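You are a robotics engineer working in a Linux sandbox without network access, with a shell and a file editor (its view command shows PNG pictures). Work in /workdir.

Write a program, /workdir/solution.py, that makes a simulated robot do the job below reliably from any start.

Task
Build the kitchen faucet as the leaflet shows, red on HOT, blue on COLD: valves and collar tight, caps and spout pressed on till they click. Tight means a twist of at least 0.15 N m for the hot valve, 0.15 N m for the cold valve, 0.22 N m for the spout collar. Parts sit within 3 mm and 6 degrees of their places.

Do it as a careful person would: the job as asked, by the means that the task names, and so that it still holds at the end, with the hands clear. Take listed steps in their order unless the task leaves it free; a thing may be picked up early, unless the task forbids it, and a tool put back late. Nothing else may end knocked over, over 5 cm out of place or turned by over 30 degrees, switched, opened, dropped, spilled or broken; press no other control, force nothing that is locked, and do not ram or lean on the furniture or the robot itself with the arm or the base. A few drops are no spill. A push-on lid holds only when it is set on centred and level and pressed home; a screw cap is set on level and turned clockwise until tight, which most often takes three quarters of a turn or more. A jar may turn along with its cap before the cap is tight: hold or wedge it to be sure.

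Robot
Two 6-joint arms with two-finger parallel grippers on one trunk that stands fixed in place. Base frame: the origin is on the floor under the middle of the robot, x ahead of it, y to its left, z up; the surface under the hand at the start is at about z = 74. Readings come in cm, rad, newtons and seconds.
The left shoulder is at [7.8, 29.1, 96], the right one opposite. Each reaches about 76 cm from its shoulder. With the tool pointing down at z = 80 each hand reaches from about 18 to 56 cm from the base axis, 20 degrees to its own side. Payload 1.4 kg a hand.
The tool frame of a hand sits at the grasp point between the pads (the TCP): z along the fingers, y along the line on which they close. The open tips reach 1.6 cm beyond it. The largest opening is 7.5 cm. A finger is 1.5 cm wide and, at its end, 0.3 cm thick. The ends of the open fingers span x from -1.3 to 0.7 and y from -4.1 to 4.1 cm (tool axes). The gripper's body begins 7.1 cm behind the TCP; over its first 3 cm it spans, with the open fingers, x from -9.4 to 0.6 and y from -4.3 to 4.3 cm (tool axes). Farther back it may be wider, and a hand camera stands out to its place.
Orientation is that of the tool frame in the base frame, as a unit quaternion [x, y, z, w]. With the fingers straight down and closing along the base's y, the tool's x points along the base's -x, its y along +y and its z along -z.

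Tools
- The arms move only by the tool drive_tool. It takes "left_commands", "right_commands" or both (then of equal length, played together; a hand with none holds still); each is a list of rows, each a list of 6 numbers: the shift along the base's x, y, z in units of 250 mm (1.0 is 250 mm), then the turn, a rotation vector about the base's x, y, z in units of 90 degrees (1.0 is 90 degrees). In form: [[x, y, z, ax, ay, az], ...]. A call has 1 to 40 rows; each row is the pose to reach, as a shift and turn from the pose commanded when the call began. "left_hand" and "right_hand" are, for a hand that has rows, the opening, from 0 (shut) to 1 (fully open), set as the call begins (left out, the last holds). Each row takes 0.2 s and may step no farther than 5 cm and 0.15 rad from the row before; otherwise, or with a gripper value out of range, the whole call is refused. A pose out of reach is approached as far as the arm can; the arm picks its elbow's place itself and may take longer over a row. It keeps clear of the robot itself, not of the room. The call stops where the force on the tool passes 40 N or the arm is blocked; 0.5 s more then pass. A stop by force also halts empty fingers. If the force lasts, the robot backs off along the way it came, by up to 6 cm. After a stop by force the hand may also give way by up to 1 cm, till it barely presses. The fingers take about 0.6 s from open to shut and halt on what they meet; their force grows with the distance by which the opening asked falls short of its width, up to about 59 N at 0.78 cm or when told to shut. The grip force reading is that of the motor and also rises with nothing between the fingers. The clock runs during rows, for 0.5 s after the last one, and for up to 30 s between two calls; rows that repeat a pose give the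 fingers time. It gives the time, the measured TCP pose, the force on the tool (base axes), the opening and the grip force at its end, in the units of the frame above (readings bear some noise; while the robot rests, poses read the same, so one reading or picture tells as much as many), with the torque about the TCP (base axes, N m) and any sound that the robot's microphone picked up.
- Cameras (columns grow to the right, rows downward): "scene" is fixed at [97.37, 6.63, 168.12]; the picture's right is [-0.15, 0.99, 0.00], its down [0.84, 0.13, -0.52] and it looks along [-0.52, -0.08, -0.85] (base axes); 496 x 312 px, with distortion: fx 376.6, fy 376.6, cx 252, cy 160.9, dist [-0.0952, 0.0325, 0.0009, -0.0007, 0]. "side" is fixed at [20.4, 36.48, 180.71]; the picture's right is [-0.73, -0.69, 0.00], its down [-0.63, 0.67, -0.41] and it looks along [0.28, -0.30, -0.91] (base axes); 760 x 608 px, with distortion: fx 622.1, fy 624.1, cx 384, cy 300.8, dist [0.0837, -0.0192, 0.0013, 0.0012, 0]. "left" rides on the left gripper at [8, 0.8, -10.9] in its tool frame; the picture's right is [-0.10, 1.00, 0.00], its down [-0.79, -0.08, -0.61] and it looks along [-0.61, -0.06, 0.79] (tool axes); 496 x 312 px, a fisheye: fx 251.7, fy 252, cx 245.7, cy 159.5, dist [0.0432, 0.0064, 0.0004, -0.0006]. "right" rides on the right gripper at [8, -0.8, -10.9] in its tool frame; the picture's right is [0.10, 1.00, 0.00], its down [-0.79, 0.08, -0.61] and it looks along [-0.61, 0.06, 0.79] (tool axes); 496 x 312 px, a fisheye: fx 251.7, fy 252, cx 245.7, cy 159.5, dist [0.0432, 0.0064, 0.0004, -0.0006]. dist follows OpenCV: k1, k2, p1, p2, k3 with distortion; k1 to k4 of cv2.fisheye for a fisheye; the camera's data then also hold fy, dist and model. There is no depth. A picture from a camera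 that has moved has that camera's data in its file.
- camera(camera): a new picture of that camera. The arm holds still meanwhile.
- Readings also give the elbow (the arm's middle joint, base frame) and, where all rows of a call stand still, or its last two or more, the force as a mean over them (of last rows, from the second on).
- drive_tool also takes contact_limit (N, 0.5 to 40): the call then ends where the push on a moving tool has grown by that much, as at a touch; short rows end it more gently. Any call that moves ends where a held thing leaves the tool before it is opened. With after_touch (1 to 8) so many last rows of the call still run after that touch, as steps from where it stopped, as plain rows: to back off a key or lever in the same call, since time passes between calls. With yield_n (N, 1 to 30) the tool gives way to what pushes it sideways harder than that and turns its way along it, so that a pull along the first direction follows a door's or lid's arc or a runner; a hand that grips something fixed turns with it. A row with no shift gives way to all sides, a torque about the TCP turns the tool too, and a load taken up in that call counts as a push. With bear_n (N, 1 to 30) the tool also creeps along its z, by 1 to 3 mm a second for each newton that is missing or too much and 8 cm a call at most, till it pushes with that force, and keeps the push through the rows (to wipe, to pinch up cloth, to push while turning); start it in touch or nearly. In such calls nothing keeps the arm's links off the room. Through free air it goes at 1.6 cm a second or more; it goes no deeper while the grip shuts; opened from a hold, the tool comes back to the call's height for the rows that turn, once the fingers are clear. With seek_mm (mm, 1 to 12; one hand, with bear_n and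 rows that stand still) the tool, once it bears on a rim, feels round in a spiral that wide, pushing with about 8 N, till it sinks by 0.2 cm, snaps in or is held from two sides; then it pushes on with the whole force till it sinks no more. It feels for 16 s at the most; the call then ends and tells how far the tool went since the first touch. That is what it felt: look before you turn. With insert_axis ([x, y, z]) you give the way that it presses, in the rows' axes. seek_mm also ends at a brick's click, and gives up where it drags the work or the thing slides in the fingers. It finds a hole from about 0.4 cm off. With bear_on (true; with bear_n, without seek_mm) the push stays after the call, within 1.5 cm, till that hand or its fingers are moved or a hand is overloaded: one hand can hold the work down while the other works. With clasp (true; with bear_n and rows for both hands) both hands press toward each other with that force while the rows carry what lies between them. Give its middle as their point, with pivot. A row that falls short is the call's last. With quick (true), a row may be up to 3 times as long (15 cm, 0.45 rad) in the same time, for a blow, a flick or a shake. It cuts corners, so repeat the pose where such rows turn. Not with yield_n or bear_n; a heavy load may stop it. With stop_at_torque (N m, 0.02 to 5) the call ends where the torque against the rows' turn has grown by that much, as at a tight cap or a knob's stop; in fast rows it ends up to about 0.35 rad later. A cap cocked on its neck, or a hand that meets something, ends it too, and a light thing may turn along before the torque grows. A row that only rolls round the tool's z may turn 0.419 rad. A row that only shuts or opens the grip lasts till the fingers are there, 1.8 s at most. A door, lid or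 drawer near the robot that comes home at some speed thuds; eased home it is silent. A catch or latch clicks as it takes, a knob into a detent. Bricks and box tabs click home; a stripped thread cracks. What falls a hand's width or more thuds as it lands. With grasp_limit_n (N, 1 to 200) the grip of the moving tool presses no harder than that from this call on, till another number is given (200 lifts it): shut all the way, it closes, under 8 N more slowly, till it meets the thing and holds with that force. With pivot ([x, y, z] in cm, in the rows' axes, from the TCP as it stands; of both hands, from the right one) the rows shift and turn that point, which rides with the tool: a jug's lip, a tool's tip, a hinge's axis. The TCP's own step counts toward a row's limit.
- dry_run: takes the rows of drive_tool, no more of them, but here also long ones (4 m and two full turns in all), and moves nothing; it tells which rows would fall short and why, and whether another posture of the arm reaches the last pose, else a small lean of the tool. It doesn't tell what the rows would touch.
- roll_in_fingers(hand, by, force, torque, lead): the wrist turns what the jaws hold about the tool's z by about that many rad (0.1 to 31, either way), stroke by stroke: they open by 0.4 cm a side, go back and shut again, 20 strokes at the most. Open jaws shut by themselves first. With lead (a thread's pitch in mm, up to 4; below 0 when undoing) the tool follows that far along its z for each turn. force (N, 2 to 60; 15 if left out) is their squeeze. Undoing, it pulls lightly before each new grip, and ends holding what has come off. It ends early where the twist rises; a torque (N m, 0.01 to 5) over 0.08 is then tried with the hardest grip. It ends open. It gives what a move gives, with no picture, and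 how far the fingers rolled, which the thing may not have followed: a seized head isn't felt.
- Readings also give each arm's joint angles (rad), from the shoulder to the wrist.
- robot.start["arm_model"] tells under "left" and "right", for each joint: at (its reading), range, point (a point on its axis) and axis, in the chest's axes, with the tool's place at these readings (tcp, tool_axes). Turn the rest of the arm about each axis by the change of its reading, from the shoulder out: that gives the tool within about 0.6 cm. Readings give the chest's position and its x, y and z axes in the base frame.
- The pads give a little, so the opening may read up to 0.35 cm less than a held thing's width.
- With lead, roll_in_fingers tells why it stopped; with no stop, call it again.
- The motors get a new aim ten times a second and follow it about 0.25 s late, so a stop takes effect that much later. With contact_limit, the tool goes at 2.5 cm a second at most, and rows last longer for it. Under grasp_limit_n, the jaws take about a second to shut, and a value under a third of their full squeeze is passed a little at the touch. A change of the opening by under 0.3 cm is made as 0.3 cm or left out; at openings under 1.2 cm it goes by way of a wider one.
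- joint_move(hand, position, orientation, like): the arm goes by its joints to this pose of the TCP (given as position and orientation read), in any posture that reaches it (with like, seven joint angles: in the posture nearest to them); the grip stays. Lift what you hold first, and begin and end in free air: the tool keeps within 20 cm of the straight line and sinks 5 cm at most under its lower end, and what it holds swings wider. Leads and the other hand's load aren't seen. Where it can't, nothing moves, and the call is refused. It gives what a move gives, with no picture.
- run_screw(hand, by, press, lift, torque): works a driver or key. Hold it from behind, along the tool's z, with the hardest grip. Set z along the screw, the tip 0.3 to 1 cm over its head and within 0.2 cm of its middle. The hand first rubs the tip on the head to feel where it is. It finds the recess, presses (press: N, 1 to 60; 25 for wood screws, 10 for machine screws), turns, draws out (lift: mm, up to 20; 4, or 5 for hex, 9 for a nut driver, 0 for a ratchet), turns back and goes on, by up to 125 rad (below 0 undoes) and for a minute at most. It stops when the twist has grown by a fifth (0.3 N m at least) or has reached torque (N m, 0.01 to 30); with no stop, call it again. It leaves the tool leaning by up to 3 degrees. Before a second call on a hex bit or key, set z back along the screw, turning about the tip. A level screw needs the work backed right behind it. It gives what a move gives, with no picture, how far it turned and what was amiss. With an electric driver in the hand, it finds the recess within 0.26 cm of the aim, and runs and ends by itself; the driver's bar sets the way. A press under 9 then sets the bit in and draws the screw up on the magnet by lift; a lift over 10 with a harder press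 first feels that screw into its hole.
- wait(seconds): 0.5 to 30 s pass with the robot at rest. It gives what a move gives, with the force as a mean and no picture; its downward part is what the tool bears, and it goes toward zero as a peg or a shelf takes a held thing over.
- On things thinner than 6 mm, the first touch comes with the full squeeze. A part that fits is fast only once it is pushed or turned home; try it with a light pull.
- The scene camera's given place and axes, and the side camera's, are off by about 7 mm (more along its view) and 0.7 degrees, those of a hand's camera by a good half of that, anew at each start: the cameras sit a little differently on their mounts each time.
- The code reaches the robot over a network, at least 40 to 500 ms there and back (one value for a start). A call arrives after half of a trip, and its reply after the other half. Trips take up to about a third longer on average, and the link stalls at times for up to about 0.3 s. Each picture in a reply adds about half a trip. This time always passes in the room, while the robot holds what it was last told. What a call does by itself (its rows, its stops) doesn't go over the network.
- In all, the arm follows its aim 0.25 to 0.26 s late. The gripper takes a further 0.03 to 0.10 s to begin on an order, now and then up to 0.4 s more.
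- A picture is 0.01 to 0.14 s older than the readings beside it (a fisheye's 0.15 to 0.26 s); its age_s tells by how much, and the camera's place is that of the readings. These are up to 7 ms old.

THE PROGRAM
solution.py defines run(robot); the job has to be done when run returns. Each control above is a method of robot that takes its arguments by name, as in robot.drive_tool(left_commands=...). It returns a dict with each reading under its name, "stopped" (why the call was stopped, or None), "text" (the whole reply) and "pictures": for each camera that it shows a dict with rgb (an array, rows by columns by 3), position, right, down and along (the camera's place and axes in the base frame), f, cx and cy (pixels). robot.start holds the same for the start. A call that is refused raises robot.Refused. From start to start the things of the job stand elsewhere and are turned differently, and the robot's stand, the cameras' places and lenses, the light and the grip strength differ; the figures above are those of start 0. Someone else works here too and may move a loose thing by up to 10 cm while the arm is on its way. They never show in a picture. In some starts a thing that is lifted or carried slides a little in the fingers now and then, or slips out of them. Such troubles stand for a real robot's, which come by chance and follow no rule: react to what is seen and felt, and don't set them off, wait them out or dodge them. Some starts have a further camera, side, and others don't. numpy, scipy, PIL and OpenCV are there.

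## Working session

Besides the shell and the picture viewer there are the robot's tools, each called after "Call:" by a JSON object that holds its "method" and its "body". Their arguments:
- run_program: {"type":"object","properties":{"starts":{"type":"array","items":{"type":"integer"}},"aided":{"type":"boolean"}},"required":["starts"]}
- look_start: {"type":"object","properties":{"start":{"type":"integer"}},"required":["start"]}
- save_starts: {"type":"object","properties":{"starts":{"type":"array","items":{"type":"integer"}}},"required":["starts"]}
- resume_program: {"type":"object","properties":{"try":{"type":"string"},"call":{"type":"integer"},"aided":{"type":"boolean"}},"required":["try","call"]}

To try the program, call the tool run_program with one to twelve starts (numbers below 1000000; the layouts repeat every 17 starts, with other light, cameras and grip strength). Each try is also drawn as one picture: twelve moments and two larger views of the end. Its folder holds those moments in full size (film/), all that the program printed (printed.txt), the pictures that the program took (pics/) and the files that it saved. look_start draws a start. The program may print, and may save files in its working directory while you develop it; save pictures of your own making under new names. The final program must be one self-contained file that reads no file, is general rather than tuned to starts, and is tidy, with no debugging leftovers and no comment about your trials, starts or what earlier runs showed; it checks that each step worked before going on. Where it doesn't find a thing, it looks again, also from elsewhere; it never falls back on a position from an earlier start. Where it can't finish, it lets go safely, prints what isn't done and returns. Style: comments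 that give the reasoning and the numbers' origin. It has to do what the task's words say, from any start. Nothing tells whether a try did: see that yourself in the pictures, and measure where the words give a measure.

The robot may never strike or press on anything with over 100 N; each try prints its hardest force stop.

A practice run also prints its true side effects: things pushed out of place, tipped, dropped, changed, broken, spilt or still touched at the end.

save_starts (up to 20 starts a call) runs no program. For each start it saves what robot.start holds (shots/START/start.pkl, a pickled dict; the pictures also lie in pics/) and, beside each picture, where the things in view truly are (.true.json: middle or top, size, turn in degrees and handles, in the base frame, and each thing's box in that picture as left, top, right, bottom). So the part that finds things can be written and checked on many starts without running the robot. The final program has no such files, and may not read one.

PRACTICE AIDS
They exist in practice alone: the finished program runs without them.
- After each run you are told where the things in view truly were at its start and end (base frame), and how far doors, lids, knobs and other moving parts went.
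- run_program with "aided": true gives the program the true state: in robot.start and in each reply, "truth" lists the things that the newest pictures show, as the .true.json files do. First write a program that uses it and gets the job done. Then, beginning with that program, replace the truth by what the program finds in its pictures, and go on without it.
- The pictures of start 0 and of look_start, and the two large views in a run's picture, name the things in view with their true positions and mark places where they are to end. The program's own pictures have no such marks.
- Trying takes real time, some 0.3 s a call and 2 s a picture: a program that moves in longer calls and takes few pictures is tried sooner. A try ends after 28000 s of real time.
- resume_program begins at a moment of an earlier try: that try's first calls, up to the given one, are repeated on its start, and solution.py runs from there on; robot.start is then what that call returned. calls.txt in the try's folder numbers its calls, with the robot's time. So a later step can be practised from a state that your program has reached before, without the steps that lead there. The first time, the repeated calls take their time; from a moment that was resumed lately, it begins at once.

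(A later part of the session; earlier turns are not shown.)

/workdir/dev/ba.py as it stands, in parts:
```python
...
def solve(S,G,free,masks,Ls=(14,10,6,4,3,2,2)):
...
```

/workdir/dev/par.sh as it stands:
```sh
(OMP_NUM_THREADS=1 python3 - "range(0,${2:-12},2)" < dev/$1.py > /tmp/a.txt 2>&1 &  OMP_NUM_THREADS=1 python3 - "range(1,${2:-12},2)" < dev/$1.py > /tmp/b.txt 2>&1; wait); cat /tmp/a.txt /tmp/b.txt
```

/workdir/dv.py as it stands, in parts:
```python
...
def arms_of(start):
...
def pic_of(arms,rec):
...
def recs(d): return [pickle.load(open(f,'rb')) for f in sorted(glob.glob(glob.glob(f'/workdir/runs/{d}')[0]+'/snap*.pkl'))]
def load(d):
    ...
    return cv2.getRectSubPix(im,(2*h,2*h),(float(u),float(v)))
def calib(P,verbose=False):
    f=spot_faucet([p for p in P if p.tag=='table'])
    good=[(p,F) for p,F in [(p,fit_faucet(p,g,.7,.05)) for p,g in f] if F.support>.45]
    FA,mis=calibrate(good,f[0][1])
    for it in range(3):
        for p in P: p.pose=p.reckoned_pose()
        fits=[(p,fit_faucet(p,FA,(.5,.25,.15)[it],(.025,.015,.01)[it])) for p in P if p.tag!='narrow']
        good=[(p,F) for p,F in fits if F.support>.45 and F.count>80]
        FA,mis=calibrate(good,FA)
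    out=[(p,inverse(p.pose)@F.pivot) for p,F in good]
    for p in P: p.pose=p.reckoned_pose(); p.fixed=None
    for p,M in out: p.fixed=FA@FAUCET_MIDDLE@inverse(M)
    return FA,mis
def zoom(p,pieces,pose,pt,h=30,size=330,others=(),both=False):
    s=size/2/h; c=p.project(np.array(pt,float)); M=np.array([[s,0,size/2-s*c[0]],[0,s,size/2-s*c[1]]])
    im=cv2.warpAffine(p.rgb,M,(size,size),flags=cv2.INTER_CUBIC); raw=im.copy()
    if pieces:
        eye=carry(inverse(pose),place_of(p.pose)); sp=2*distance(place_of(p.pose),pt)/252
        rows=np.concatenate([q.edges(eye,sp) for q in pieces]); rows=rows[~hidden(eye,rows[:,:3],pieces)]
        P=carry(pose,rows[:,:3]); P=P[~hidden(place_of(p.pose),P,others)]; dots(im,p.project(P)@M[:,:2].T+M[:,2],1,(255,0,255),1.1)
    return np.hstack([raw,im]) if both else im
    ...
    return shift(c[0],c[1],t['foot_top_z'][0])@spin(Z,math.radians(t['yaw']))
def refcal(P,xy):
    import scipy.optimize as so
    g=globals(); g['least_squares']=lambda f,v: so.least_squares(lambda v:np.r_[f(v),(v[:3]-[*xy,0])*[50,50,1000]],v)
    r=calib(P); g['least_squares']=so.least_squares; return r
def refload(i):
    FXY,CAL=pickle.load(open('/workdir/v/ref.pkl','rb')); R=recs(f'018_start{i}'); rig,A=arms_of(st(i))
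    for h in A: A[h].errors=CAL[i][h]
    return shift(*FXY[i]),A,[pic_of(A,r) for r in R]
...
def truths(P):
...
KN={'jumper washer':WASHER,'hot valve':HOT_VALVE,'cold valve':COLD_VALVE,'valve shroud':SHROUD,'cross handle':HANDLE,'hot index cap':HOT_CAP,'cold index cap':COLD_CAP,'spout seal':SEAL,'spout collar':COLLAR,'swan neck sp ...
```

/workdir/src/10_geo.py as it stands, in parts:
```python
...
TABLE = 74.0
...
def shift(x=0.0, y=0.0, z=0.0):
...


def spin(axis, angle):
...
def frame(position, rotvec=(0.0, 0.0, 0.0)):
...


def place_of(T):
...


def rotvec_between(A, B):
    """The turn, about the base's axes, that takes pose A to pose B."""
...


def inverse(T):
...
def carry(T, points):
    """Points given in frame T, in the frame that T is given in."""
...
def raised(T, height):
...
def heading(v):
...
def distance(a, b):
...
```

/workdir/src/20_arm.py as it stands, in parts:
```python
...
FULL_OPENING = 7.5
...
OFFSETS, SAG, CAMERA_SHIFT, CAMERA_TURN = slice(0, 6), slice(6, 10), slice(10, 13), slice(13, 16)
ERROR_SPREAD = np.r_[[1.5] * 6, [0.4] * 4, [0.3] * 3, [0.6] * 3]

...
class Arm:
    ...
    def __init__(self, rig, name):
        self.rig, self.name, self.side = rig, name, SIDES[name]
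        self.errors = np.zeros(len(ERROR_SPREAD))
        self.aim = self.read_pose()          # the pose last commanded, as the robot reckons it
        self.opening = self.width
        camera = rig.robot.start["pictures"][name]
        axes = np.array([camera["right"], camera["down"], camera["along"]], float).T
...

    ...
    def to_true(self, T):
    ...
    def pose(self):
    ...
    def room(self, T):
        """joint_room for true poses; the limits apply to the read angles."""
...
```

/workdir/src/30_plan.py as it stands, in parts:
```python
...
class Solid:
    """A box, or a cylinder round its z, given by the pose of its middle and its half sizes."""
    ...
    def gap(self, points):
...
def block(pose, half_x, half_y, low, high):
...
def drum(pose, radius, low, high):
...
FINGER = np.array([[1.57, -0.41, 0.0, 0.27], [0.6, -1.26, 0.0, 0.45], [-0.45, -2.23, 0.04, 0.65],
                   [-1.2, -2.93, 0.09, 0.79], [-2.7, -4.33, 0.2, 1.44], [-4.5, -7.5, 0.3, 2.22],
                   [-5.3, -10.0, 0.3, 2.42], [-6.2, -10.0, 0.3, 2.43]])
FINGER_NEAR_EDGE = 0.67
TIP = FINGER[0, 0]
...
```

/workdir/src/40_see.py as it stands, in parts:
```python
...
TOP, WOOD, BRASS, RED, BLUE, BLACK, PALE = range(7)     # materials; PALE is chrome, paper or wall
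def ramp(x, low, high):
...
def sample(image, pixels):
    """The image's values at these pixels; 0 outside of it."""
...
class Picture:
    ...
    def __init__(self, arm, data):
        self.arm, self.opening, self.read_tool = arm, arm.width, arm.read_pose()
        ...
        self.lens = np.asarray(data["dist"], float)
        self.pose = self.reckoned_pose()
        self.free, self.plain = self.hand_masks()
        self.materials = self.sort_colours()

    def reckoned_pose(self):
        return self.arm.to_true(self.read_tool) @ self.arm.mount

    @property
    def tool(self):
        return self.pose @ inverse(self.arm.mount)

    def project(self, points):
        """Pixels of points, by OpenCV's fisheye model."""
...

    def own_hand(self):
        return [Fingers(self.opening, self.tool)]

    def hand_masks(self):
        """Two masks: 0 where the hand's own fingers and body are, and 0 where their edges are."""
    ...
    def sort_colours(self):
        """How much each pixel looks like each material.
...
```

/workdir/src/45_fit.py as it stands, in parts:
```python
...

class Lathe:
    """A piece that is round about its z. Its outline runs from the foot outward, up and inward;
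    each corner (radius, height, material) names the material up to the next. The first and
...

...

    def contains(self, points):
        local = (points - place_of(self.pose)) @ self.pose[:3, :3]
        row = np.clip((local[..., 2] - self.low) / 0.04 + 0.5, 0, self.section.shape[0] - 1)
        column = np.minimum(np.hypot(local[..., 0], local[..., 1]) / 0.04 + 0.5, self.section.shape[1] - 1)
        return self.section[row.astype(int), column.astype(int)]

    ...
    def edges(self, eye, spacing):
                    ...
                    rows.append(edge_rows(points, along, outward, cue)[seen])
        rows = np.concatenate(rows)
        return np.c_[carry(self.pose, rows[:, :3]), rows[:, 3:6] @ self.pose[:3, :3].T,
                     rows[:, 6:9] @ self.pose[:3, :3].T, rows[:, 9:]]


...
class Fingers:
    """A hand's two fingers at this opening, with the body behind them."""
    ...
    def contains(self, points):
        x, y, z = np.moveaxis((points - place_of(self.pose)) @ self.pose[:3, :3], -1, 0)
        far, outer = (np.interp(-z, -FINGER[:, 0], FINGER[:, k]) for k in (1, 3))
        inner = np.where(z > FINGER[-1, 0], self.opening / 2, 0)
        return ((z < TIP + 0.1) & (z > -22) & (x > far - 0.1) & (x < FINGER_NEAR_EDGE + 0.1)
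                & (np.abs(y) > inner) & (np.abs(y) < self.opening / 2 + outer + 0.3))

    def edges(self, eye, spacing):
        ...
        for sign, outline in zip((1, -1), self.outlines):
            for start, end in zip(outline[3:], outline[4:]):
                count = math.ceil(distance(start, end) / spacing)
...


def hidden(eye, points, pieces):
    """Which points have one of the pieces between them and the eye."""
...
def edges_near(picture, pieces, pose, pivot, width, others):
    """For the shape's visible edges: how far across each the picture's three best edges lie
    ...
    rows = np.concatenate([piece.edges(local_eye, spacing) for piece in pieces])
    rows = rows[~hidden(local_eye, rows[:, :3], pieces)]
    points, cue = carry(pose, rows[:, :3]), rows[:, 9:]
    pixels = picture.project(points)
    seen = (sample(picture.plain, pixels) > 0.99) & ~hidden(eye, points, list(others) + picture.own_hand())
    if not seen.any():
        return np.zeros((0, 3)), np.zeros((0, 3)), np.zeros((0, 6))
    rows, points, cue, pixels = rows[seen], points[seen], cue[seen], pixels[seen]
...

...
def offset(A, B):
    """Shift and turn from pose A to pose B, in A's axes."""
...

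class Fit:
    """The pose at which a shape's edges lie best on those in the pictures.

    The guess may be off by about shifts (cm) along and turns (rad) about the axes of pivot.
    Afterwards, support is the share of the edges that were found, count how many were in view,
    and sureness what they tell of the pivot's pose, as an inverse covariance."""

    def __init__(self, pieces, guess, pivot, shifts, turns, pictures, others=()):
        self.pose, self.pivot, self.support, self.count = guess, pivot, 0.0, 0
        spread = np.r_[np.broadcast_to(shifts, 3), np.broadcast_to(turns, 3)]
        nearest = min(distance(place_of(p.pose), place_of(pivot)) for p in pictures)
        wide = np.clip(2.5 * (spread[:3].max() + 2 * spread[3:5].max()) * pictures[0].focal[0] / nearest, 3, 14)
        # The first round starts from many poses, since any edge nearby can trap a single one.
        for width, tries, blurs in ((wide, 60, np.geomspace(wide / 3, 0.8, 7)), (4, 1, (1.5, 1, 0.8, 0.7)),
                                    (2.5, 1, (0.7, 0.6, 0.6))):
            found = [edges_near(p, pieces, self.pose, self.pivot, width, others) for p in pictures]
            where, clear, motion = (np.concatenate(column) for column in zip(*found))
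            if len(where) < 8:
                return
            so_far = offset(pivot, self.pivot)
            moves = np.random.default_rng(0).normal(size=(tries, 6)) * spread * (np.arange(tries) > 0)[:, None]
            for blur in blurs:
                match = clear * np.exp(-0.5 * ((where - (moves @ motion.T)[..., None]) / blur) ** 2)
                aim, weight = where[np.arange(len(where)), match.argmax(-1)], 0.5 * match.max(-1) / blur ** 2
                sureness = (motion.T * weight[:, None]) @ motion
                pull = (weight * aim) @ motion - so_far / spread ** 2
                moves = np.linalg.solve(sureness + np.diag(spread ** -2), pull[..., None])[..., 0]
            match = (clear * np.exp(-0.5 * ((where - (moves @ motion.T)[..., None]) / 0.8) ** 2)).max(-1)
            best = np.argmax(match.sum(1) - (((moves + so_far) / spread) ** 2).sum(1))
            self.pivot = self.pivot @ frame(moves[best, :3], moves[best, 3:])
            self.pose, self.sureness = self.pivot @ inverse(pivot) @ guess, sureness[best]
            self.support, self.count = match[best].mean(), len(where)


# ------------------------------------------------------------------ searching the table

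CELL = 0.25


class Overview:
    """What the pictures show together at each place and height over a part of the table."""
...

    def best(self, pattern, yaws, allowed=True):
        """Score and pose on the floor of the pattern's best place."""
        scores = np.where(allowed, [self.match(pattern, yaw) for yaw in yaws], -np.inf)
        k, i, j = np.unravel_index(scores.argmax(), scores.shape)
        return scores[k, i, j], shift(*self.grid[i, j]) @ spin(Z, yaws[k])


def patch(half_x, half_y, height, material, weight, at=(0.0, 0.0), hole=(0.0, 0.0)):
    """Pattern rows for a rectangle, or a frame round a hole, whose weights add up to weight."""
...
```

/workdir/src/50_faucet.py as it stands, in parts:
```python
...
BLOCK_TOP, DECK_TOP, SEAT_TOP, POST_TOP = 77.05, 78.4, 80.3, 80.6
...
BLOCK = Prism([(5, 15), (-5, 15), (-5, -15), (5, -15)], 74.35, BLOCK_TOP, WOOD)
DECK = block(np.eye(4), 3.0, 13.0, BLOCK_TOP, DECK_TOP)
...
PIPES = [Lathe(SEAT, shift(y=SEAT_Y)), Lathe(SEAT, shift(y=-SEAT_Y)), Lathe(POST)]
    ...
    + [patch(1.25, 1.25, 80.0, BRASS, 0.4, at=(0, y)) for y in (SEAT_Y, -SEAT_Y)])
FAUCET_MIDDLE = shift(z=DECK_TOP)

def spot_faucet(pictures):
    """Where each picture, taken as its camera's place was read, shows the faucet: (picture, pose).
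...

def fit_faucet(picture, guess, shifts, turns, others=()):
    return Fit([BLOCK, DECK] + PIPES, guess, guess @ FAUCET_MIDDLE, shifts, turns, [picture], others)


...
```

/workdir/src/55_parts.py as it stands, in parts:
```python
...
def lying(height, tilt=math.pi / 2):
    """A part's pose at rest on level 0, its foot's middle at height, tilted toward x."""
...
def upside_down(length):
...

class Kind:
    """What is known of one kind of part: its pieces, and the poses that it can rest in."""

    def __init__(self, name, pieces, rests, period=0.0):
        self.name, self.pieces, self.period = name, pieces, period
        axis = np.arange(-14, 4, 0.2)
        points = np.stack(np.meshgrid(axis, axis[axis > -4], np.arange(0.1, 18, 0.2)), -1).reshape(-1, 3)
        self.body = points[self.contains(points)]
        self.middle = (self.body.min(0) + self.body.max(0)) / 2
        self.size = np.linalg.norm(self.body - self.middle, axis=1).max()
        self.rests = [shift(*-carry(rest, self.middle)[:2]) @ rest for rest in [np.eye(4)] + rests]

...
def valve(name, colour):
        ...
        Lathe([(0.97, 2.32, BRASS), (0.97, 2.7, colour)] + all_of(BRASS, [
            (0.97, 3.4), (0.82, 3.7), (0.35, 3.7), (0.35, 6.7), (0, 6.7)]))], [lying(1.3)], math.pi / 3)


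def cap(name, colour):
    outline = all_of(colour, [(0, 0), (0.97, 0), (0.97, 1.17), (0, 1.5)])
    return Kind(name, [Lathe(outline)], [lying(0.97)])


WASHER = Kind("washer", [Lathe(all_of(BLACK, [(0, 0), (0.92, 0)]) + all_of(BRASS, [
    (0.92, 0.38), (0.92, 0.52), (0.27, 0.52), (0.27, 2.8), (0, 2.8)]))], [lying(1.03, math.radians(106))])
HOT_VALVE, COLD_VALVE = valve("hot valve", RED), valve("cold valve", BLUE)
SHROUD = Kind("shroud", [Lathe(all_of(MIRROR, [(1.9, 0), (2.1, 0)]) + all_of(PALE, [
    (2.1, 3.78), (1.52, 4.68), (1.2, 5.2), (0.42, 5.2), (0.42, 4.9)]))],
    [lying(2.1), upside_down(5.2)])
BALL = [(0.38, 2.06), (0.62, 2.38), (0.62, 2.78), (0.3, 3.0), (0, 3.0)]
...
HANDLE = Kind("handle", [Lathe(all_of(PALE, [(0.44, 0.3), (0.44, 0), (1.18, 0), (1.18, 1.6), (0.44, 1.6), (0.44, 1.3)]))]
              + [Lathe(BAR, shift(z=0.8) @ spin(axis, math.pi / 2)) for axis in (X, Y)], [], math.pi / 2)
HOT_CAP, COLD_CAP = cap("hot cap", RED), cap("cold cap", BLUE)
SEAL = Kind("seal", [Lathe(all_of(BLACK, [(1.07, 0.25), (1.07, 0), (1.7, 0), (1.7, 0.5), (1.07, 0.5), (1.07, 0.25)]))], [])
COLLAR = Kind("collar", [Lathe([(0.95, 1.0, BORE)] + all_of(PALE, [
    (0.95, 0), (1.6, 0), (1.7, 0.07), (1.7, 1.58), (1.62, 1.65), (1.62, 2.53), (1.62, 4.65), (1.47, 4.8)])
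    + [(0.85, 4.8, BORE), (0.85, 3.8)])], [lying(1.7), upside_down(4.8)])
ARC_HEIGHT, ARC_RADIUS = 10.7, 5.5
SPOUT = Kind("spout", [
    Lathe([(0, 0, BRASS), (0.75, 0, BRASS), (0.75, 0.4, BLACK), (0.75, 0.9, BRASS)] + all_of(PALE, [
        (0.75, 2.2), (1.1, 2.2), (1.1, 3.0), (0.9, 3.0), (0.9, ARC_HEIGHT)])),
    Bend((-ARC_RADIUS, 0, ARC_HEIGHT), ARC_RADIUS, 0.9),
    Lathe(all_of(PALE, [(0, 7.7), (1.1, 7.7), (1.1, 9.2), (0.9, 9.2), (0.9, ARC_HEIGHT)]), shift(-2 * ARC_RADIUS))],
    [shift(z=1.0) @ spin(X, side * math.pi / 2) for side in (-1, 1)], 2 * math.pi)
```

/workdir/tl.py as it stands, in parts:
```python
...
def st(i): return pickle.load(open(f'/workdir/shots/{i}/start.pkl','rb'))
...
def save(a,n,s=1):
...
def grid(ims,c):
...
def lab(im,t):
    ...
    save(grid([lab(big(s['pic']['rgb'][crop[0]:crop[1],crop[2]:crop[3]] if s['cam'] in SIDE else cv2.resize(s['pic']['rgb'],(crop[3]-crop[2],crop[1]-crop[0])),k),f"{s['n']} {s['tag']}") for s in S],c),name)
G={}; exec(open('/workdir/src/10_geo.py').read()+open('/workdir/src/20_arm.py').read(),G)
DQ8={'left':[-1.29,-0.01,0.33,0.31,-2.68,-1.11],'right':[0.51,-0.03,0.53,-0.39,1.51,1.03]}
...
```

```bash
cd /workdir; cp -r src src_old1; python3 - <<'E'
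s=open('src/45_fit.py').read()
a=s.index("class Fit:"); b=s.index("# ------------------------------------------------------------------ searching the table")
s=s[:a]+'''class Fit:
    """The pose at which a thing's edges lie best on those in a picture.

    The thing may be off by about spread: three shifts (cm) along and three turns (rad) about the
    axes of pivot. Afterwards, support is the share of its edges that were found, count how many
    were in view, and doubt the covariance of the pivot's pose."""

    def __init__(self, thing, picture, pivot, spread, others=()):
        self.picture, self.pose, self.pivot, self.support, self.count = picture, thing.pose, pivot, 0.0, 0
        ray = (place_of(pivot) - place_of(picture.pose)) @ pivot[:3, :3]
        pixel = np.linalg.norm(ray) / picture.focal[0]
        wide = np.clip(2.5 * (spread[:3].max() + 2 * spread[3:5].max()) / pixel, 3, 14)
        # The first round starts from many poses, since any edge nearby can trap a single one.
        for width, tries, blurs in ((wide, 60, np.geomspace(wide / 3, 0.8, 7)), (4, 1, (1.5, 1, 0.8, 0.7)),
                                    (2.5, 1, (0.7, 0.6, 0.6))):
            where, clear, motion = edges_near(picture, thing.shape.pieces, self.pose, self.pivot, width, others)
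            if len(where) < 8:
                self.support = 0.0
                return
            so_far = offset(pivot, self.pivot)
            moves = np.random.default_rng(0).normal(size=(tries, 6)) * spread * (np.arange(tries) > 0)[:, None]
            for blur in blurs:
                match = clear * np.exp(-0.5 * ((where - (moves @ motion.T)[..., None]) / blur) ** 2)
                aim, weight = where[np.arange(len(where)), match.argmax(-1)], 0.5 * match.max(-1) / blur ** 2
                sureness = (motion.T * weight[:, None]) @ motion
                pull = (weight * aim) @ motion - so_far / spread ** 2
                moves = np.linalg.solve(sureness + np.diag(spread ** -2), pull[..., None])[..., 0]
            match = (clear * np.exp(-0.5 * ((where - (moves @ motion.T)[..., None]) / 0.8) ** 2)).max(-1)
            best = np.argmax(match.sum(1) - (((moves + so_far) / spread) ** 2).sum(1))
            self.pivot = self.pivot @ frame(moves[best, :3], moves[best, 3:])
            self.pose = self.pivot @ inverse(pivot) @ thing.pose
            self.support, self.count = match[best].mean(), len(where)
        # A third of a pixel of bias in the outline spoils the distance and lean of a small thing.
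        bias = pixel / 3 / thing.shape.size
        self.doubt = np.linalg.inv(sureness[best] + 0.1 * np.eye(6)) + np.diag(np.repeat([picture.play, bias + 0.002], 3) ** 2)
        self.doubt[:3, :3] += np.outer(ray, ray) * bias ** 2


class Shape:
    """Pieces that belong together, with the middle and the radius of the whole."""

    def __init__(self, pieces, middle, size):
        self.pieces, self.middle, self.size = pieces, np.array(middle, float), size


class Thing:
    """A shape at some pose. It can serve as a piece of a larger shape."""

    def __init__(self, shape, pose):
        self.shape, self.pose, self.support, self.fits = shape, pose, 0.0, []

    @property
    def middle(self):
        return carry(self.pose, self.shape.middle)

    def contains(self, points):
        inside = ((points - self.middle) ** 2).sum(-1) < (self.shape.size + 0.3) ** 2
        local = carry(inverse(self.pose), points[inside])
        inside[inside] = np.any([piece.contains(local) for piece in self.shape.pieces], axis=0)
        return inside

    def edges(self, eye, spacing):
        eye = carry(inverse(self.pose), eye)
        return carried_edges(self.pose, np.concatenate([piece.edges(eye, spacing) for piece in self.shape.pieces]))

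    def fit(self, picture, shifts, turns, others=()):
        return Fit(self, picture, shift(*self.middle), spread_of(shifts, turns), others)

    def located(self, pictures, spread, others=(), pivot=None):
        """The thing at the pose that suits all pictures, each counted by what it is sure of."""
        pivot = shift(*self.middle) if pivot is None else pivot
        thing = self
        for leeway in (spread, np.minimum(spread, spread_of(0.15, 0.05))):
            fits = [Fit(thing, picture, thing.pose @ inverse(self.pose) @ pivot, leeway, others) for picture in pictures]
            fits = [fit for fit in fits if fit.support > 0]
            total, pull = np.diag(spread ** -2), np.zeros(6)
            for fit in fits:
                weight = np.linalg.inv(fit.doubt) * (fit.support / max(f.support for f in fits)) ** 4
                total, pull = total + weight, pull + weight @ offset(pivot, fit.pivot)
            move = np.linalg.solve(total, pull)
            thing = Thing(self.shape, pivot @ frame(move[:3], move[3:]) @ inverse(pivot) @ self.pose)
        thing.fits = fits
        thing.support = sum(fit.support * fit.count for fit in fits) / (sum(fit.count for fit in fits) + 5)
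        return thing


def spread_of(shifts, turns):
    return np.r_[np.broadcast_to(shifts, 3), np.broadcast_to(turns, 3)]


'''+s[b:]
s=s.replace('''        rows = np.concatenate(rows)
        return np.c_[carry(self.pose, rows[:, :3]), rows[:, 3:6] @ self.pose[:3, :3].T,
                     rows[:, 6:9] @ self.pose[:3, :3].T, rows[:, 9:]]
''','''        return carried_edges(self.pose, np.concatenate(rows))
''').replace('''class Lathe:
''','''def carried_edges(pose, rows):
    return np.c_[carry(pose, rows[:, :3]), rows[:, 3:6] @ pose[:3, :3].T, rows[:, 6:9] @ pose[:3, :3].T, rows[:, 9:]]


class Lathe:
''')
s=s.replace("    rows = rows[~hidden(local_eye, rows[:, :3], pieces)]\n    points, cue = carry(pose, rows[:, :3]), rows[:, 9:]\n    pixels = picture.project(points)\n    seen = (sample(picture.plain, pixels) > 0.99) & ~hidden(eye, points, list(others) + picture.own_hand())\n",
"    points, cue = carry(pose, rows[:, :3]), rows[:, 9:]\n    pixels = picture.project(points)\n    seen = sample(picture.plain, pixels) > 0.99\n    seen[seen] = ~(hidden(local_eye, rows[seen, :3], pieces) | hidden(eye, points[seen], list(others) + picture.own_hand))\n")
s=s.replace("            for start, end in zip(outline[3:], outline[4:]):","            for start, end in zip(outline[3:], outline[4:]):").replace('''        return ((z < TIP + 0.1) & (z > -22) & (x > far - 0.1) & (x < FINGER_NEAR_EDGE + 0.1)
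                & (np.abs(y) > inner) & (np.abs(y) < self.opening / 2 + outer + 0.3))''','''        return ((z < TIP - 0.05) & (z > -22) & (x > far + 0.05) & (x < FINGER_NEAR_EDGE - 0.05)
                & (np.abs(y) > inner + self.opening / 2) & (np.abs(y) < self.opening / 2 + outer - 0.05))''').replace('''        far, outer = (np.interp(-z, -FINGER[:, 0], FINGER[:, k]) for k in (1, 3))
        inner = np.where(z > FINGER[-1, 0], self.opening / 2, 0)
''','''        far, inner, outer = (np.interp(-z, -FINGER[:, 0], column) for column in FINGER.T[1:])
        inner = np.where(z > FINGER[-1, 0], inner + 0.05, -FULL_OPENING)
''')
open('src/45_fit.py','w').write(s)

s=open('src/40_see.py').read()
s=s.replace('''    def own_hand(self):
        return [Fingers(self.opening, self.tool)]

''','').replace('''        self.pose = self.reckoned_pose()
        self.free, self.plain = self.hand_masks()
        self.materials = self.sort_colours()

    def reckoned_pose(self):
        return self.arm.to_true(self.read_tool) @ self.arm.mount

    @property
    def tool(self):
        return self.pose @ inverse(self.arm.mount)
''','''        self.reckon()
        self.materials = self.sort_colours()

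    def reckon(self):
        """Work out the camera's pose from the arm's readings; play is how good that is (cm)."""
        self.put(self.arm.to_true(self.read_tool) @ self.arm.mount, 0.12)
        self.free, self.plain = self.hand_masks()

    def put(self, pose, play):
        self.pose, self.play, self.tool = pose, play, pose @ inverse(self.arm.mount)
        self.own_hand = [Fingers(self.opening, self.tool)]
''')
open('src/40_see.py','w').write(s)

s=open('src/50_faucet.py').read()
a=s.index("def fit_faucet")
s=s[:a].replace("FAUCET_MIDDLE = shift(z=DECK_TOP)","FAUCET = Shape([BLOCK, DECK] + PIPES, (0, 0, DECK_TOP), 22.0)")+'''def find_fingertips(arm, pictures):
    """Where the camera sees the middle between the open fingertips, in its own frame."""
    blend = copy.copy(pictures[0])
    blend.smooth = np.median([picture.smooth for picture in pictures], axis=0)   # a calm background
    blend.plain, blend.own_hand = np.ones_like(blend.plain), []
    hand = Thing(Shape([Fingers(FULL_OPENING)], (0, 0, 0), 7.0), blend.tool)
    fit = Fit(hand, blend, blend.pose @ shift(z=11.0), spread_of((0.25, 0.25, 0.45), 0.008))
    if fit.support > 0.6:
        arm.fingertips = carry(inverse(blend.pose) @ fit.pose, [0, 0, TIP])


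def calibrate(things):
    """Find the arms' set-up errors, and where the things stand, from the things' fits.

    Each thing may shift and turn on its level; all fits of it then have to agree."""
    fits = [fit for thing in things for fit in thing.fits]
    which = np.array([k for k, thing in enumerate(things) for _ in thing.fits])
    arms = list(dict.fromkeys(fit.picture.arm for fit in fits))
    by_arm = [np.array([fit.picture.arm is arm for fit in fits]) for arm in arms]
    middles = np.array([shift(*thing.middle) for thing in things])
    tools = np.array([fit.picture.read_tool for fit in fits])
    seen = np.array([inverse(fit.picture.pose) @ fit.pose @ inverse(things[k].pose) @ middles[k] for fit, k in zip(fits, which)])
    scale = np.linalg.inv(np.linalg.cholesky([fit.doubt for fit in fits]))
    count = len(arms) * len(ERROR_SPREAD)

    def stands(values):
        x, y, yaw = values[count:].reshape(-1, 3).T
        return middles @ shift(x, y) @ spin(Z, yaw)

    def misfits(values):
        found = np.zeros_like(seen)
        for arm, mine, errors in zip(arms, by_arm, values[:count].reshape(len(arms), -1)):
            arm.errors = errors * ERROR_SPREAD
            found[mine] = arm.to_true(tools[mine]) @ arm.mount @ seen[mine]
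        expected = stands(values)[which]
        return np.einsum("nij,nj->ni", scale, np.c_[place_of(found) - place_of(expected), rotvec_between(expected, found)])

    def residuals(values):
        rows = (misfits(values) * weights).ravel()
        tips = [(carry(arm.mount, arm.fingertips) - [0, 0, TIP]) / 0.03 for arm in arms if arm.fingertips is not None]
        return np.concatenate([rows, values[:count], values[count:] / 10] + tips)

    values = np.concatenate([arm.errors / ERROR_SPREAD for arm in arms] + [np.zeros(3 * len(things))])
    weights = np.ones((len(fits), 1))
    for _ in range(4):      # a fit that went astray loses its say, round by round
        values = least_squares(residuals, values, ftol=1e-3).x
        misfit = (misfits(values) ** 2).mean(1, keepdims=True)
        weights = 1 / (1 + misfit / max(3.0, np.median(misfit)))
    for thing, middle, stand in zip(things, middles, stands(values)):
        thing.pose = stand @ inverse(middle) @ thing.pose
    return np.sqrt(misfit[:, 0])
'''
open('src/50_faucet.py','w').write(s)
s=open('src/20_arm.py').read()
s=s.replace("        self.errors = np.zeros(len(ERROR_SPREAD))\n","        self.errors, self.fingertips = np.zeros(len(ERROR_SPREAD)), None\n")
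s=s.replace("[0.3] * 3, [0.6] * 3]","0.25, 0.25, 0.45, [0.4] * 3]")
open('src/20_arm.py','w').write(s)

s=open('src/55_parts.py').read()
s=s.replace('''class Kind:
    """What is known of one kind of part: its pieces, and the poses that it can rest in."""

    def __init__(self, name, pieces, rests, period=0.0):
        self.name, self.pieces, self.period = name, pieces, period
''','''class Kind(Shape):
    """One kind of part. It can rest standing or in the given poses, and looks the same after a
    turn by period about its axis. Edge fits of it usually find that share of its edges."""

    def __init__(self, name, pieces, rests, usual, period=0.0):
        self.name, self.usual, self.period = name, usual, period
''').replace('''        self.body = points[self.contains(points)]
        self.middle = (self.body.min(0) + self.body.max(0)) / 2
        self.size = np.linalg.norm(self.body - self.middle, axis=1).max()
''','''        self.body = points[np.any([piece.contains(points) for piece in pieces], axis=0)]
        middle = (self.body.min(0) + self.body.max(0)) / 2
        super().__init__(pieces, middle, np.linalg.norm(self.body - middle, axis=1).max())
''').replace('''    def contains(self, points):
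        return np.any([piece.contains(points) for piece in self.pieces], axis=0)

''','')
s=s.replace("[lying(1.3)], math.pi / 3)","[lying(1.3)], 0.5, math.pi / 3)").replace("[lying(0.97)])","[lying(0.97)], 0.75)").replace("math.radians(106))])","math.radians(106))], 0.55)").replace("upside_down(5.2)])","upside_down(5.2)], 0.43)").replace("[], math.pi / 2)","[], 0.38, math.pi / 2)").replace("(1.07, 0.25)]))], [])","(1.07, 0.25)]))], [], 0.6)").replace("upside_down(4.8)])","upside_down(4.8)], 0.38)").replace("for side in (-1, 1)], 2 * math.pi)","for side in (-1, 1)], 0.4, 2 * math.pi)")
s+='''PARTS = [WASHER, WASHER, HOT_VALVE, COLD_VALVE, SHROUD, SHROUD, HANDLE, HANDLE, HOT_CAP, COLD_CAP, SEAL, COLLAR, SPOUT]
'''
open('src/55_parts.py','w').write(s)
E
cat > src/60_scene.py <<'E'


# ------------------------------------------------------------------ the scene

# The faucet is screwed to the table, so the table's edges, the walls at its left and back and
# the counter at its right are measured from it.
TABLE_TOP = block(shift(7.0), 34.5, 48.5, 70.0, TABLE)
SURROUNDINGS = [block(shift(y=69.5), 80, 20, 0, 200), block(shift(63.0), 20, 80, 0, 200),
                block(shift(y=-77.0), 80, 20, 0, 92)]
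FAUCET_STEPS = [block(np.eye(4), 5, 15, TABLE, BLOCK_TOP), DECK]
FAUCET_PIPES = [drum(pipe.pose, pipe.corners[1, 0], DECK_TOP, pipe.corners[:, 1].max()) for pipe in PIPES]
FAUCET_BRACKETS = block(np.eye(4), 1.3, 17.6, TABLE, 75.0)
BOARD_TOP = 75.0
SOCKET = shift(6.4, -3.0)
SPOUT_BOARD = [block(np.eye(4), 10, 7.5, TABLE, BOARD_TOP), drum(SOCKET, 1.5, BOARD_TOP, 77.2),
               block(shift(-5.8, 4.3), 2.3, 1.5, BOARD_TOP, 75.6)]
VALVE_BOARD = [block(np.eye(4), 4, 7, TABLE, BOARD_TOP)] + [drum(shift(y=y), 0.3, BOARD_TOP, 76.4) for y in (-3.5, 3.5)]
# The leaflet is an A3 sheet that leans back from its lower edge.
LEAFLET_LEAN = math.radians(27)
LEAFLET = Solid(shift(z=TABLE) @ spin(Y, LEAFLET_LEAN) @ shift(4.0, 0, 14.85), (4.0, 21.0, 14.85))
LEAFLET_PATTERN = np.concatenate(
    [patch(0, 20.5, TABLE + up, TOP, -0.25, at=(up * math.tan(LEAFLET_LEAN) + 0.3, 0)) for up in (0.5, 2.0, 4.0, 8.0)]
    + [patch(0.75, 20.5, TABLE, TOP, 0.7, at=(-1.25, 0))]
    + [patch(0.5, 0.75, TABLE + 0.5, TOP, 0.15, at=(0.5, y)) for y in (-22.25, 22.25)])


def placed(pose, solids):
    """Copies of the solids, carried by pose; none if there is no pose."""
    return [] if pose is None else [Solid(pose @ solid.pose, solid.half, solid.is_round) for solid in solids]


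def over(solids, places, margin=0.0):
    """Which places (x, y) lie over or under one of the solids, or within margin of that."""
    points = np.concatenate([places[..., :2], 0 * places[..., :1]], -1)
    result = np.zeros(places.shape[:-1], bool)
    for solid in solids:
        result |= Solid(solid.pose, (*solid.half[:2], 1000), solid.is_round).gap(points) < margin
    return result


def board_pattern(board):
    half_x, half_y = board[0].half[:2]
    return np.r_[patch(half_x - 0.25, half_y - 0.25, BOARD_TOP, WOOD, 1.0),
                 patch(half_x + 1.5, half_y + 1.5, BOARD_TOP, WOOD, -0.8, hole=(half_x + 0.4, half_y + 0.4))]


def band_colour(valve):
    """How red (above 0) or blue (below 0) the pictures of its fits show a valve's band."""
    angle = np.linspace(0, 2 * math.pi, 24)
    ring = np.c_[0.9 * np.cos(angle), 0.9 * np.sin(angle), 0 * angle + 3.05]
    seen = sum(sample(fit.picture.materials, fit.picture.project(carry(fit.pose, ring))).mean(0) for fit in valve.fits)
    return (seen[RED] - seen[BLUE]) / len(valve.fits)


class Scene:
    """Where the faucet, the boards, the leaflet and the parts are."""

    def __init__(self, faucet_pose):
        self.faucet = Thing(copy.copy(FAUCET), faucet_pose)
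        self.spout_board = self.valve_board = self.leaflet = None
        self.loose, self.built = [], []

    def on_faucet(self, solids):
        return placed(self.faucet.pose, solids)

    def fixtures(self):
        return (self.on_faucet(FAUCET_STEPS + FAUCET_PIPES + [FAUCET_BRACKETS] + SURROUNDINGS) + placed(self.leaflet, [LEAFLET])
                + placed(self.spout_board, SPOUT_BOARD) + placed(self.valve_board, VALVE_BOARD))

    def hiding(self):
        """The larger things that a part may be hidden behind."""
        return self.on_faucet(FAUCET_STEPS + FAUCET_PIPES) + placed(self.leaflet, [LEAFLET]) + self.built

    def ground(self, places):
        """The height of what a part would rest on at these places."""
        height = np.full(places.shape[:-1], TABLE)
        for solid in (placed(self.spout_board, SPOUT_BOARD[:1]) + placed(self.valve_board, VALVE_BOARD[:1])
                      + self.on_faucet(FAUCET_STEPS)):
            height[over([solid], places)] = solid.pose[2, 3] + solid.half[2]
        return height

    def table_span(self):
        return carry(self.faucet.pose, [(-29, -50, 0), (32, 50, 0)])[:, :2]

    def find_fixtures(self, pictures):
        """Find the boards and the leaflet. Their patterns score about 0.85 where they are."""
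        view = Overview(pictures, *self.table_span(), self.on_faucet(FAUCET_STEPS))
        free = over(self.on_faucet([TABLE_TOP]), view.grid, -3) & ~over(self.on_faucet(FAUCET_STEPS), view.grid, 3)
        yaws = np.radians(np.arange(-90, 90, 3))
        self.spout_board = view.best(board_pattern(SPOUT_BOARD), yaws, free, 0.55)
        free &= ~over(placed(self.spout_board, SPOUT_BOARD), view.grid, 3)
        self.valve_board = view.best(board_pattern(VALVE_BOARD), yaws, free, 0.5)
        free &= over(self.on_faucet([block(shift(26.0), 20, 50, 0, 1)]), view.grid)
        self.leaflet = view.best(LEAFLET_PATTERN, yaws / 2, free, 0.6)

    def guesses(self, pictures, kinds, span, most):
        """Parts at rest in the places whose colours suit each kind best."""
        view = Overview(pictures, *span, self.hiding(), ground=self.ground)
        odds = (over(self.on_faucet([TABLE_TOP]), view.grid, 0.5) & ~over(self.on_faucet(FAUCET_PIPES), view.grid, 0.5)
                & ~over(placed(self.leaflet, [block(shift(15.0), 15, 21, 0, 1)]), view.grid)
                ) * np.where(over(self.on_faucet([DECK, FAUCET_BRACKETS]), view.grid, 1.0), 0.5, 1.0)
        guesses = []
        for kind in dict.fromkeys(kinds):
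            for rest in kind.rests:
                pattern, yaws = kind.pattern(rest), kind.yaws(rest)
                scores = np.array([view.match(pattern, yaw) for yaw in yaws]) * odds
                best = scores.max(0)
                peaks = np.argwhere((best == ndimage.maximum_filter(best, 17)) & (best > 0.08))
                for i, j in sorted(peaks.tolist(), key=lambda peak: -best[tuple(peak)])[:most]:
                    place = shift(*view.grid[i, j], view.ground[i, j]) @ spin(Z, yaws[scores[:, i, j].argmax()])
                    guesses.append(Thing(kind, place @ rest))
                    if kind is COLLAR and abs(rest[2, 2]) < 0.5:      # only its edges tell end from end
                        guesses.append(Thing(kind, place @ spin(Z, math.pi) @ rest))
        if SPOUT in kinds and self.spout_board is not None:     # its chrome hardly shows, but its socket is known
            guesses += [Thing(SPOUT, self.spout_board @ spin(Z, yaw) @ raised(SOCKET, BOARD_TOP)) for yaw in (0, math.pi)]
        return guesses

    def examined(self, guess, pictures):
        """The guess as the three pictures that show it best make it out, with a rating of about
        1 if it is right and under 0.6 if it is wrong."""
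        kind, hiding = guess.shape, self.hiding()
        points = carry(guess.pose, kind.body[::len(kind.body) // 40])
        worth = [(sample(p.free, p.project(points)) * ~hidden(place_of(p.pose), points, hiding)).mean() ** 2
                 / distance(place_of(p.pose), guess.middle) for p in pictures]
        pictures = [pictures[k] for k in np.argsort(worth)[::-1][:3] if worth[k] > 0.4 * max(worth)]
        part = guess.located(pictures, spread_of((0.5, 0.5, 0.15), (0.03, 0.03, 0.15)), hiding)
        if np.ptp(self.ground(points)) > 0 and part.support > 0.3 * kind.usual:      # it may lean on a step
            leaning = part.located(pictures, spread_of(0.4, 0.2), hiding)
            part = leaning if leaning.support > 1.05 * part.support else part
        part.rating = part.support / kind.usual
        if kind in (HOT_VALVE, COLD_VALVE) and part.fits:
            part.rating *= ramp(band_colour(part) * (1 if kind is HOT_VALVE else -1), -0.05, 0.08)
        return part

    def find_parts(self, pictures, kinds, span, most=6):
        """The best rated parts, as many of each kind as kinds names, no two in one place."""
        parts = [self.examined(guess, pictures) for guess in self.guesses(pictures, kinds, span, most)]
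        wanted, found = list(kinds), []
        for part in sorted(parts, key=lambda part: -part.rating):
            if part.rating > 0.55 and part.shape in wanted and not any(overlap(part, other) for other in found):
                wanted.remove(part.shape)
                found.append(part)
        return found


def overlap(one, two):
    """Whether two parts would fill the same room."""
    return any(b.contains(carry(a.pose, a.shape.body[::7])).mean() > 0.08 for a, b in ((one, two), (two, one))) \
        or distance(one.middle, two.middle) < 1.2
E
python3 - <<'E'
s=open('src/45_fit.py').read()
s=s.replace('''    def best(self, pattern, yaws, allowed=True):
        """Score and pose on the floor of the pattern's best place."""''','''    def best(self, pattern, yaws, allowed, least):
        """The pose on the floor of the pattern's best place, if it scores at least that."""''').replace("        return scores[k, i, j], shift(*self.grid[i, j]) @ spin(Z, yaws[k])","        return shift(*self.grid[i, j]) @ spin(Z, yaws[k]) if scores[k, i, j] >= least else None")
open('src/45_fit.py','w').write(s)
s=open('dv.py').read()
a=s.index("def calib(P"); b=s.index("def zoom(")
s=s[:a]+'''def calib(A,P,start=None):
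    for a in A.values(): find_fingertips(a,[p for p in P if p.arm is a and p.tag=='table'])
    f=spot_faucet([p for p in P if p.tag=='table']) if start is None else start
    S=Scene(f[0][1]); F=S.faucet
    F.fits=[x for x in [Thing(FAUCET,g).fit(p,.7,.05) for p,g in f] if x.support>.45]; mis=calibrate([F])
    for it in range(3):
        for p in P: p.reckon()
        F.fits=[x for x in [F.fit(p,(.5,.25,.15)[it],(.025,.015,.01)[it]) for p in P] if x.support>.45 and x.count>80]; mis=calibrate([F])
    for p in P: p.reckon()
    return S,mis
'''+s[b:]
a=s.index("def refcal"); b=s.index("def refload")
s=s[:a]+s[b:]
open('dv.py','w').write(s)
E
cat > dev/t6.py <<'E'
from dv import *
FXY=pickle.load(open('v/ref.pkl','rb'))[0]
for i in eval(sys.argv[1]):
    A,P=load(f'018_start{i}'); P=[p for p in P if p.tag!='narrow']; TT=truths(P); t0=time.time(); S,mis=calib(A,P); t1=time.time()
    S.find_fixtures(P); L=S.find_parts(P,PARTS,S.table_span()); t2=time.time()
    def report():
        G=shift(*FXY[i])@inverse(S.faucet.pose); line=''
        for t in TT:
            if t['name'] not in KN: continue
            c=[q for q in L if q.shape is KN[t['name']]]; q=min(c,key=lambda q:distance(carry(G,q.middle),t['centre'])) if c else None
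            d=distance(carry(G,q.middle),t['centre']) if q else 99; dt=np.degrees(math.acos(q.pose[2,2]))-t['tilt'] if q else 0
            line+=f"{KN[t['name']].name[:6]} "+(f"{q.rating:.2f}/{d:.1f}"+(f'/T{dt:.0f}' if abs(dt)>6 else '') if d<2 else 'MISSING')+' '
        print('  ',np.round(S.faucet.pose[:2,3]-FXY[i],2),round(np.degrees(heading(S.faucet.pose[:,0])),1),line,len(L))
    print(i,len(mis),np.median(mis).round(1),'t',round(t1-t0),round(t2-t1)); report()
    pickle.dump(({h:(A[h].errors,A[h].fingertips) for h in A},S.faucet.pose,S.spout_board,S.valve_board,S.leaflet,[(q.shape.name,q.pose,q.rating) for q in L]),open(f'v/det{i}.pkl','wb'))
E
time sh dev/par.sh t6
```

```text
0 24 0.6 t 8 57
   [-0.38  0.11] 0.3 washer 1.07/0.2 shroud 0.84/0.2 handle 0.93/0.3 washer 0.93/0.3 shroud 0.82/0.4 handle 1.00/0.1 seal 1.19/0.2 hot va 0.96/0.2 hot ca 1.10/0.2 cold v MISSING cold c 0.71/0.1 collar 0.85/0.5 spout 0.58/0.4  12
2 24 0.5 t 9 57
   [0.41 0.36] 0.6 washer 1.02/0.1 shroud 0.96/0.3 handle 1.27/0.1 washer 1.12/0.1 shroud 1.16/0.1 handle 0.98/0.4 seal 1.02/0.0 hot va 0.97/0.4 hot ca 0.97/0.2 cold v 1.00/0.1 cold c 0.70/0.2 collar 0.92/0.2 spout MISSING  12
4 26 0.7 t 9 53
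   [-0.85  1.19] 1.9 washer 0.83/0.0 shroud 1.04/0.3 handle 0.82/0.1 washer 0.72/0.2 shroud 1.07/0.2 handle 0.98/0.2 seal 1.15/0.2 hot va 0.89/0.1 hot ca 0.98/0.1 cold v 0.99/0.2 cold c 0.62/0.2 collar 1.00/0.1 spout 0.76/0.6  13
6 23 0.6 t 9 56
   [0.59 0.03] -0.1 washer 0.94/0.2 shroud 0.86/0.2 handle 0.97/0.1 washer 1.09/0.3 shroud 1.02/0.3 handle 0.98/0.2 seal 1.04/0.5 hot va 1.18/0.2 hot ca 0.90/0.4 cold v MISSING cold c 0.66/0.2 collar 0.85/0.3 spout 0.69/0.5  12
8 24 0.6 t 8 54
   [-0.43  0.21] 0.5 washer 0.94/0.4 shroud 0.88/0.5 handle MISSING washer 0.83/0.3 shroud 1.10/0.4 handle 1.08/0.2 seal 1.18/0.2 hot va 0.96/0.2 hot ca 1.06/0.1 cold v 0.88/0.2 cold c MISSING collar 1.05/0.0 spout 0.62/0.6  11
10 22 0.7 t 9 56
   [0.21 0.37] 0.4 washer 0.84/0.6 shroud 1.02/0.3 handle 1.23/0.2 washer 0.88/0.2 shroud 1.09/0.2 handle 0.89/0.3 seal 1.00/0.8 hot va 0.93/0.2 hot ca 1.08/0.1 cold v 1.06/0.1 cold c 0.68/0.5 collar 1.04/0.1 spout 0.57/0.4  13
1 19 0.5 t 7 53
   [0.27 2.05] 2.2 washer 0.88/0.2 shroud 1.02/0.3 handle 0.97/0.3 washer 1.09/0.2 shroud 0.84/0.4 handle 1.18/0.2 seal 1.08/0.1 hot va 1.20/0.1 hot ca 1.00/0.2 cold v MISSING cold c MISSING collar MISSING spout 0.78/0.1  10
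3 26 0.7 t 9 56
   [-0.69  0.12] 0.2 washer 0.80/0.3 shroud 1.23/0.1 handle 0.91/0.1 washer 0.98/0.1 shroud 0.90/0.2 handle MISSING seal 0.98/0.0 hot va 0.85/0.4 hot ca 0.90/0.1 cold v 0.70/0.3 cold c 0.67/0.1 collar 0.88/0.3 spout MISSING  11
5 14 0.7 t 8 49
   [-1.49 -0.04] 0.3 washer 1.01/0.2 shroud 1.02/0.2 handle 0.92/0.2 washer 1.05/0.3 shroud 0.89/0.4 handle 0.81/0.3 seal 0.77/0.1 hot va 1.11/0.1 hot ca 0.65/1.2 cold v 0.98/0.3 cold c MISSING collar 0.94/0.2 spout MISSING  11
7 25 0.6 t 9 57
   [ 0.65 -0.78] -1.2 washer 0.98/0.3 shroud 1.26/0.3 handle 1.38/0.1 washer 1.06/0.4 shroud 0.85/0.2 handle 0.99/0.3 seal 1.24/0.3 hot va 1.13/0.3 hot ca 1.02/0.4 cold v 1.00/0.4 cold c 0.71/0.3 collar 0.93/0.1 spout MISSING  12
9 15 0.6 t 7 51
   [-0.37  1.54] 1.7 washer 1.15/0.1 shroud 1.25/0.2 handle 1.35/0.2 washer 0.60/0.4 shroud 0.73/0.3 handle 0.68/0.1 seal 1.27/0.3 hot va 1.13/0.2 hot ca 0.55/0.3 cold v MISSING cold c 0.75/0.2 collar MISSING spout MISSING  11
11 24 0.6 t 9 58
   [-0.45  1.39] 1.7 washer 1.06/0.2 shroud 1.07/0.3 handle 1.08/0.3 washer 0.76/0.1 shroud 1.09/0.1 handle 0.93/0.3 seal 0.70/1.1/T-10 hot va 0.90/0.6 hot ca 1.11/0.3 cold v 0.99/0.4 cold c 0.62/0.2 collar 1.12/0.3 spout MISSING  13
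real	6m29.435s
user	12m31.155s
sys	0m2.057s
```

```bash
cd /workdir; cat >> dv.py <<'E'
BY={k.name:k for k in PARTS}
def detload(i):
    E,F,sb,vb,lf,L=pickle.load(open(f'/workdir/v/det{i}.pkl','rb')); R=[r for r in recs(f'018_start{i}') if r['tag']!='narrow']; rig,A=arms_of(st(i))
    for h in A: A[h].errors,A[h].fingertips=E[h]
    S=Scene(F); S.spout_board,S.valve_board,S.leaflet=sb,vb,lf; S.loose=[Thing(BY[n],T) for n,T,r in L]
    S.G=F@inverse(shift(*pickle.load(open('/workdir/v/ref.pkl','rb'))[0][i]))
    return S,A,[pic_of(A,r) for r in R]
def show(q,h=None,size=240,n=3,both=False):
    return [lab(zoom(f.picture,q.shape.pieces,f.pose,q.middle,h=h or 1.25*q.shape.size*252/distance(place_of(f.picture.pose),q.middle),size=size,others=f.picture.own_hand,both=both),f'{q.shape.name} {f.support:.2f}') for f in q.fits[:n]]
E
cat > dev/t7.py <<'E'
from dv import *
ims=[]
for i,n in ((0,'cold valve'),(6,'cold valve'),(9,'cold valve'),(8,'cross handle'),(3,'cross handle'),(1,'spout collar'),(9,'spout collar'),(3,'swan neck spout'),(7,'swan neck spout'),(4,'swan neck spout')):
    S,A,P=detload(i); K=KN[n]
    for t in truths(P):
        c=carry(S.G,t['centre'])
        if t['name']!=n or (K is not SPOUT and any(q.shape is K and distance(q.middle,c)<2 for q in S.loose)): continue
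        G=S.guesses(P,[K],(c[:2]-5,c[:2]+5),2); G=[g for g in G if K is not SPOUT or g.pose[2,2]>.9]; E=[S.examined(g,P) for g in G]; q=max(E,key=lambda q:q.support)
        print(i,n,c,[(round(e.rating,2),round(e.support,2),round(distance(e.middle,c),1)) for e in E],band_colour(q) if 'valve' in n else '', [(o.shape.name,round(distance(o.middle,c),1)) for o in S.loose if distance(o.middle,c)<6])
        ims+=(show(q)+[np.zeros((240,240,3),np.uint8)]*3)[:3]
save(grid(ims,6),'g1')
E
python3 - < dev/t7.py
```

```text
0 cold valve [28.62 16.97 75.3 ] [(np.float64(0.13), np.float64(0.17), 2.8), (np.float64(0.91), np.float64(0.46), 0.4), (np.float64(0.08), np.float64(0.1), 3.5)] -0.28111103 []
6 cold valve [52.32 25.93 75.4 ] [(np.float64(0.15), np.float64(0.18), 2.8), (np.float64(0.53), np.float64(0.51), 0.1), (np.float64(0.26), np.float64(0.33), 3.4)] -0.017496454 []
9 cold valve [27.74 33.21 75.3 ] [(np.float64(0.09), np.float64(0.12), 2.7), (np.float64(0.52), np.float64(0.26), 0.2), (np.float64(0.06), np.float64(0.07), 3.3)] -0.15454309 []
8 cross handle [ 25.2  -30.91  74.8 ] [(np.float64(0.76), np.float64(0.29), 0.2)]  []
3 cross handle [20.89  1.74 74.8 ] [(np.float64(1.12), np.float64(0.43), 0.2), (np.float64(0.31), np.float64(0.12), 5.5)]  []
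1 spout collar [27.7  -9.75 75.7 ] [(np.float64(0.46), np.float64(0.18), 1.7), (np.float64(0.44), np.float64(0.17), 2.8), (np.float64(0.41), np.float64(0.16), 2.8), (np.float64(0.45), np.float64(0.17), 1.9)]  []
9 spout collar [36.6  10.85 75.7 ] [(np.float64(0.32), np.float64(0.12), 1.2), (np.float64(0.46), np.float64(0.17), 0.1), (np.float64(0.48), np.float64(0.18), 0.4), (np.float64(0.28), np.float64(0.1), 1.2)]  []
3 swan neck spout [ 49.81 -33.35  83.5 ] [(np.float64(0.52), np.float64(0.21), 0.2), (np.float64(0.27), np.float64(0.11), 6.4)]  []
7 swan neck spout [ 51.47 -40.03  83.5 ] [(np.float64(0.51), np.float64(0.21), 0.2), (np.float64(0.13), np.float64(0.05), 6.8)]  []
4 swan neck spout [ 40.27 -30.11  83.5 ] [(np.float64(0.66), np.float64(0.26), 2.2), (np.float64(0.39), np.float64(0.16), 4.7), (np.float64(0.76), np.float64(0.31), 0.6), (np.float64(0.19), np.float64(0.07), 6.5)]  [('spout', 0.6)]
```

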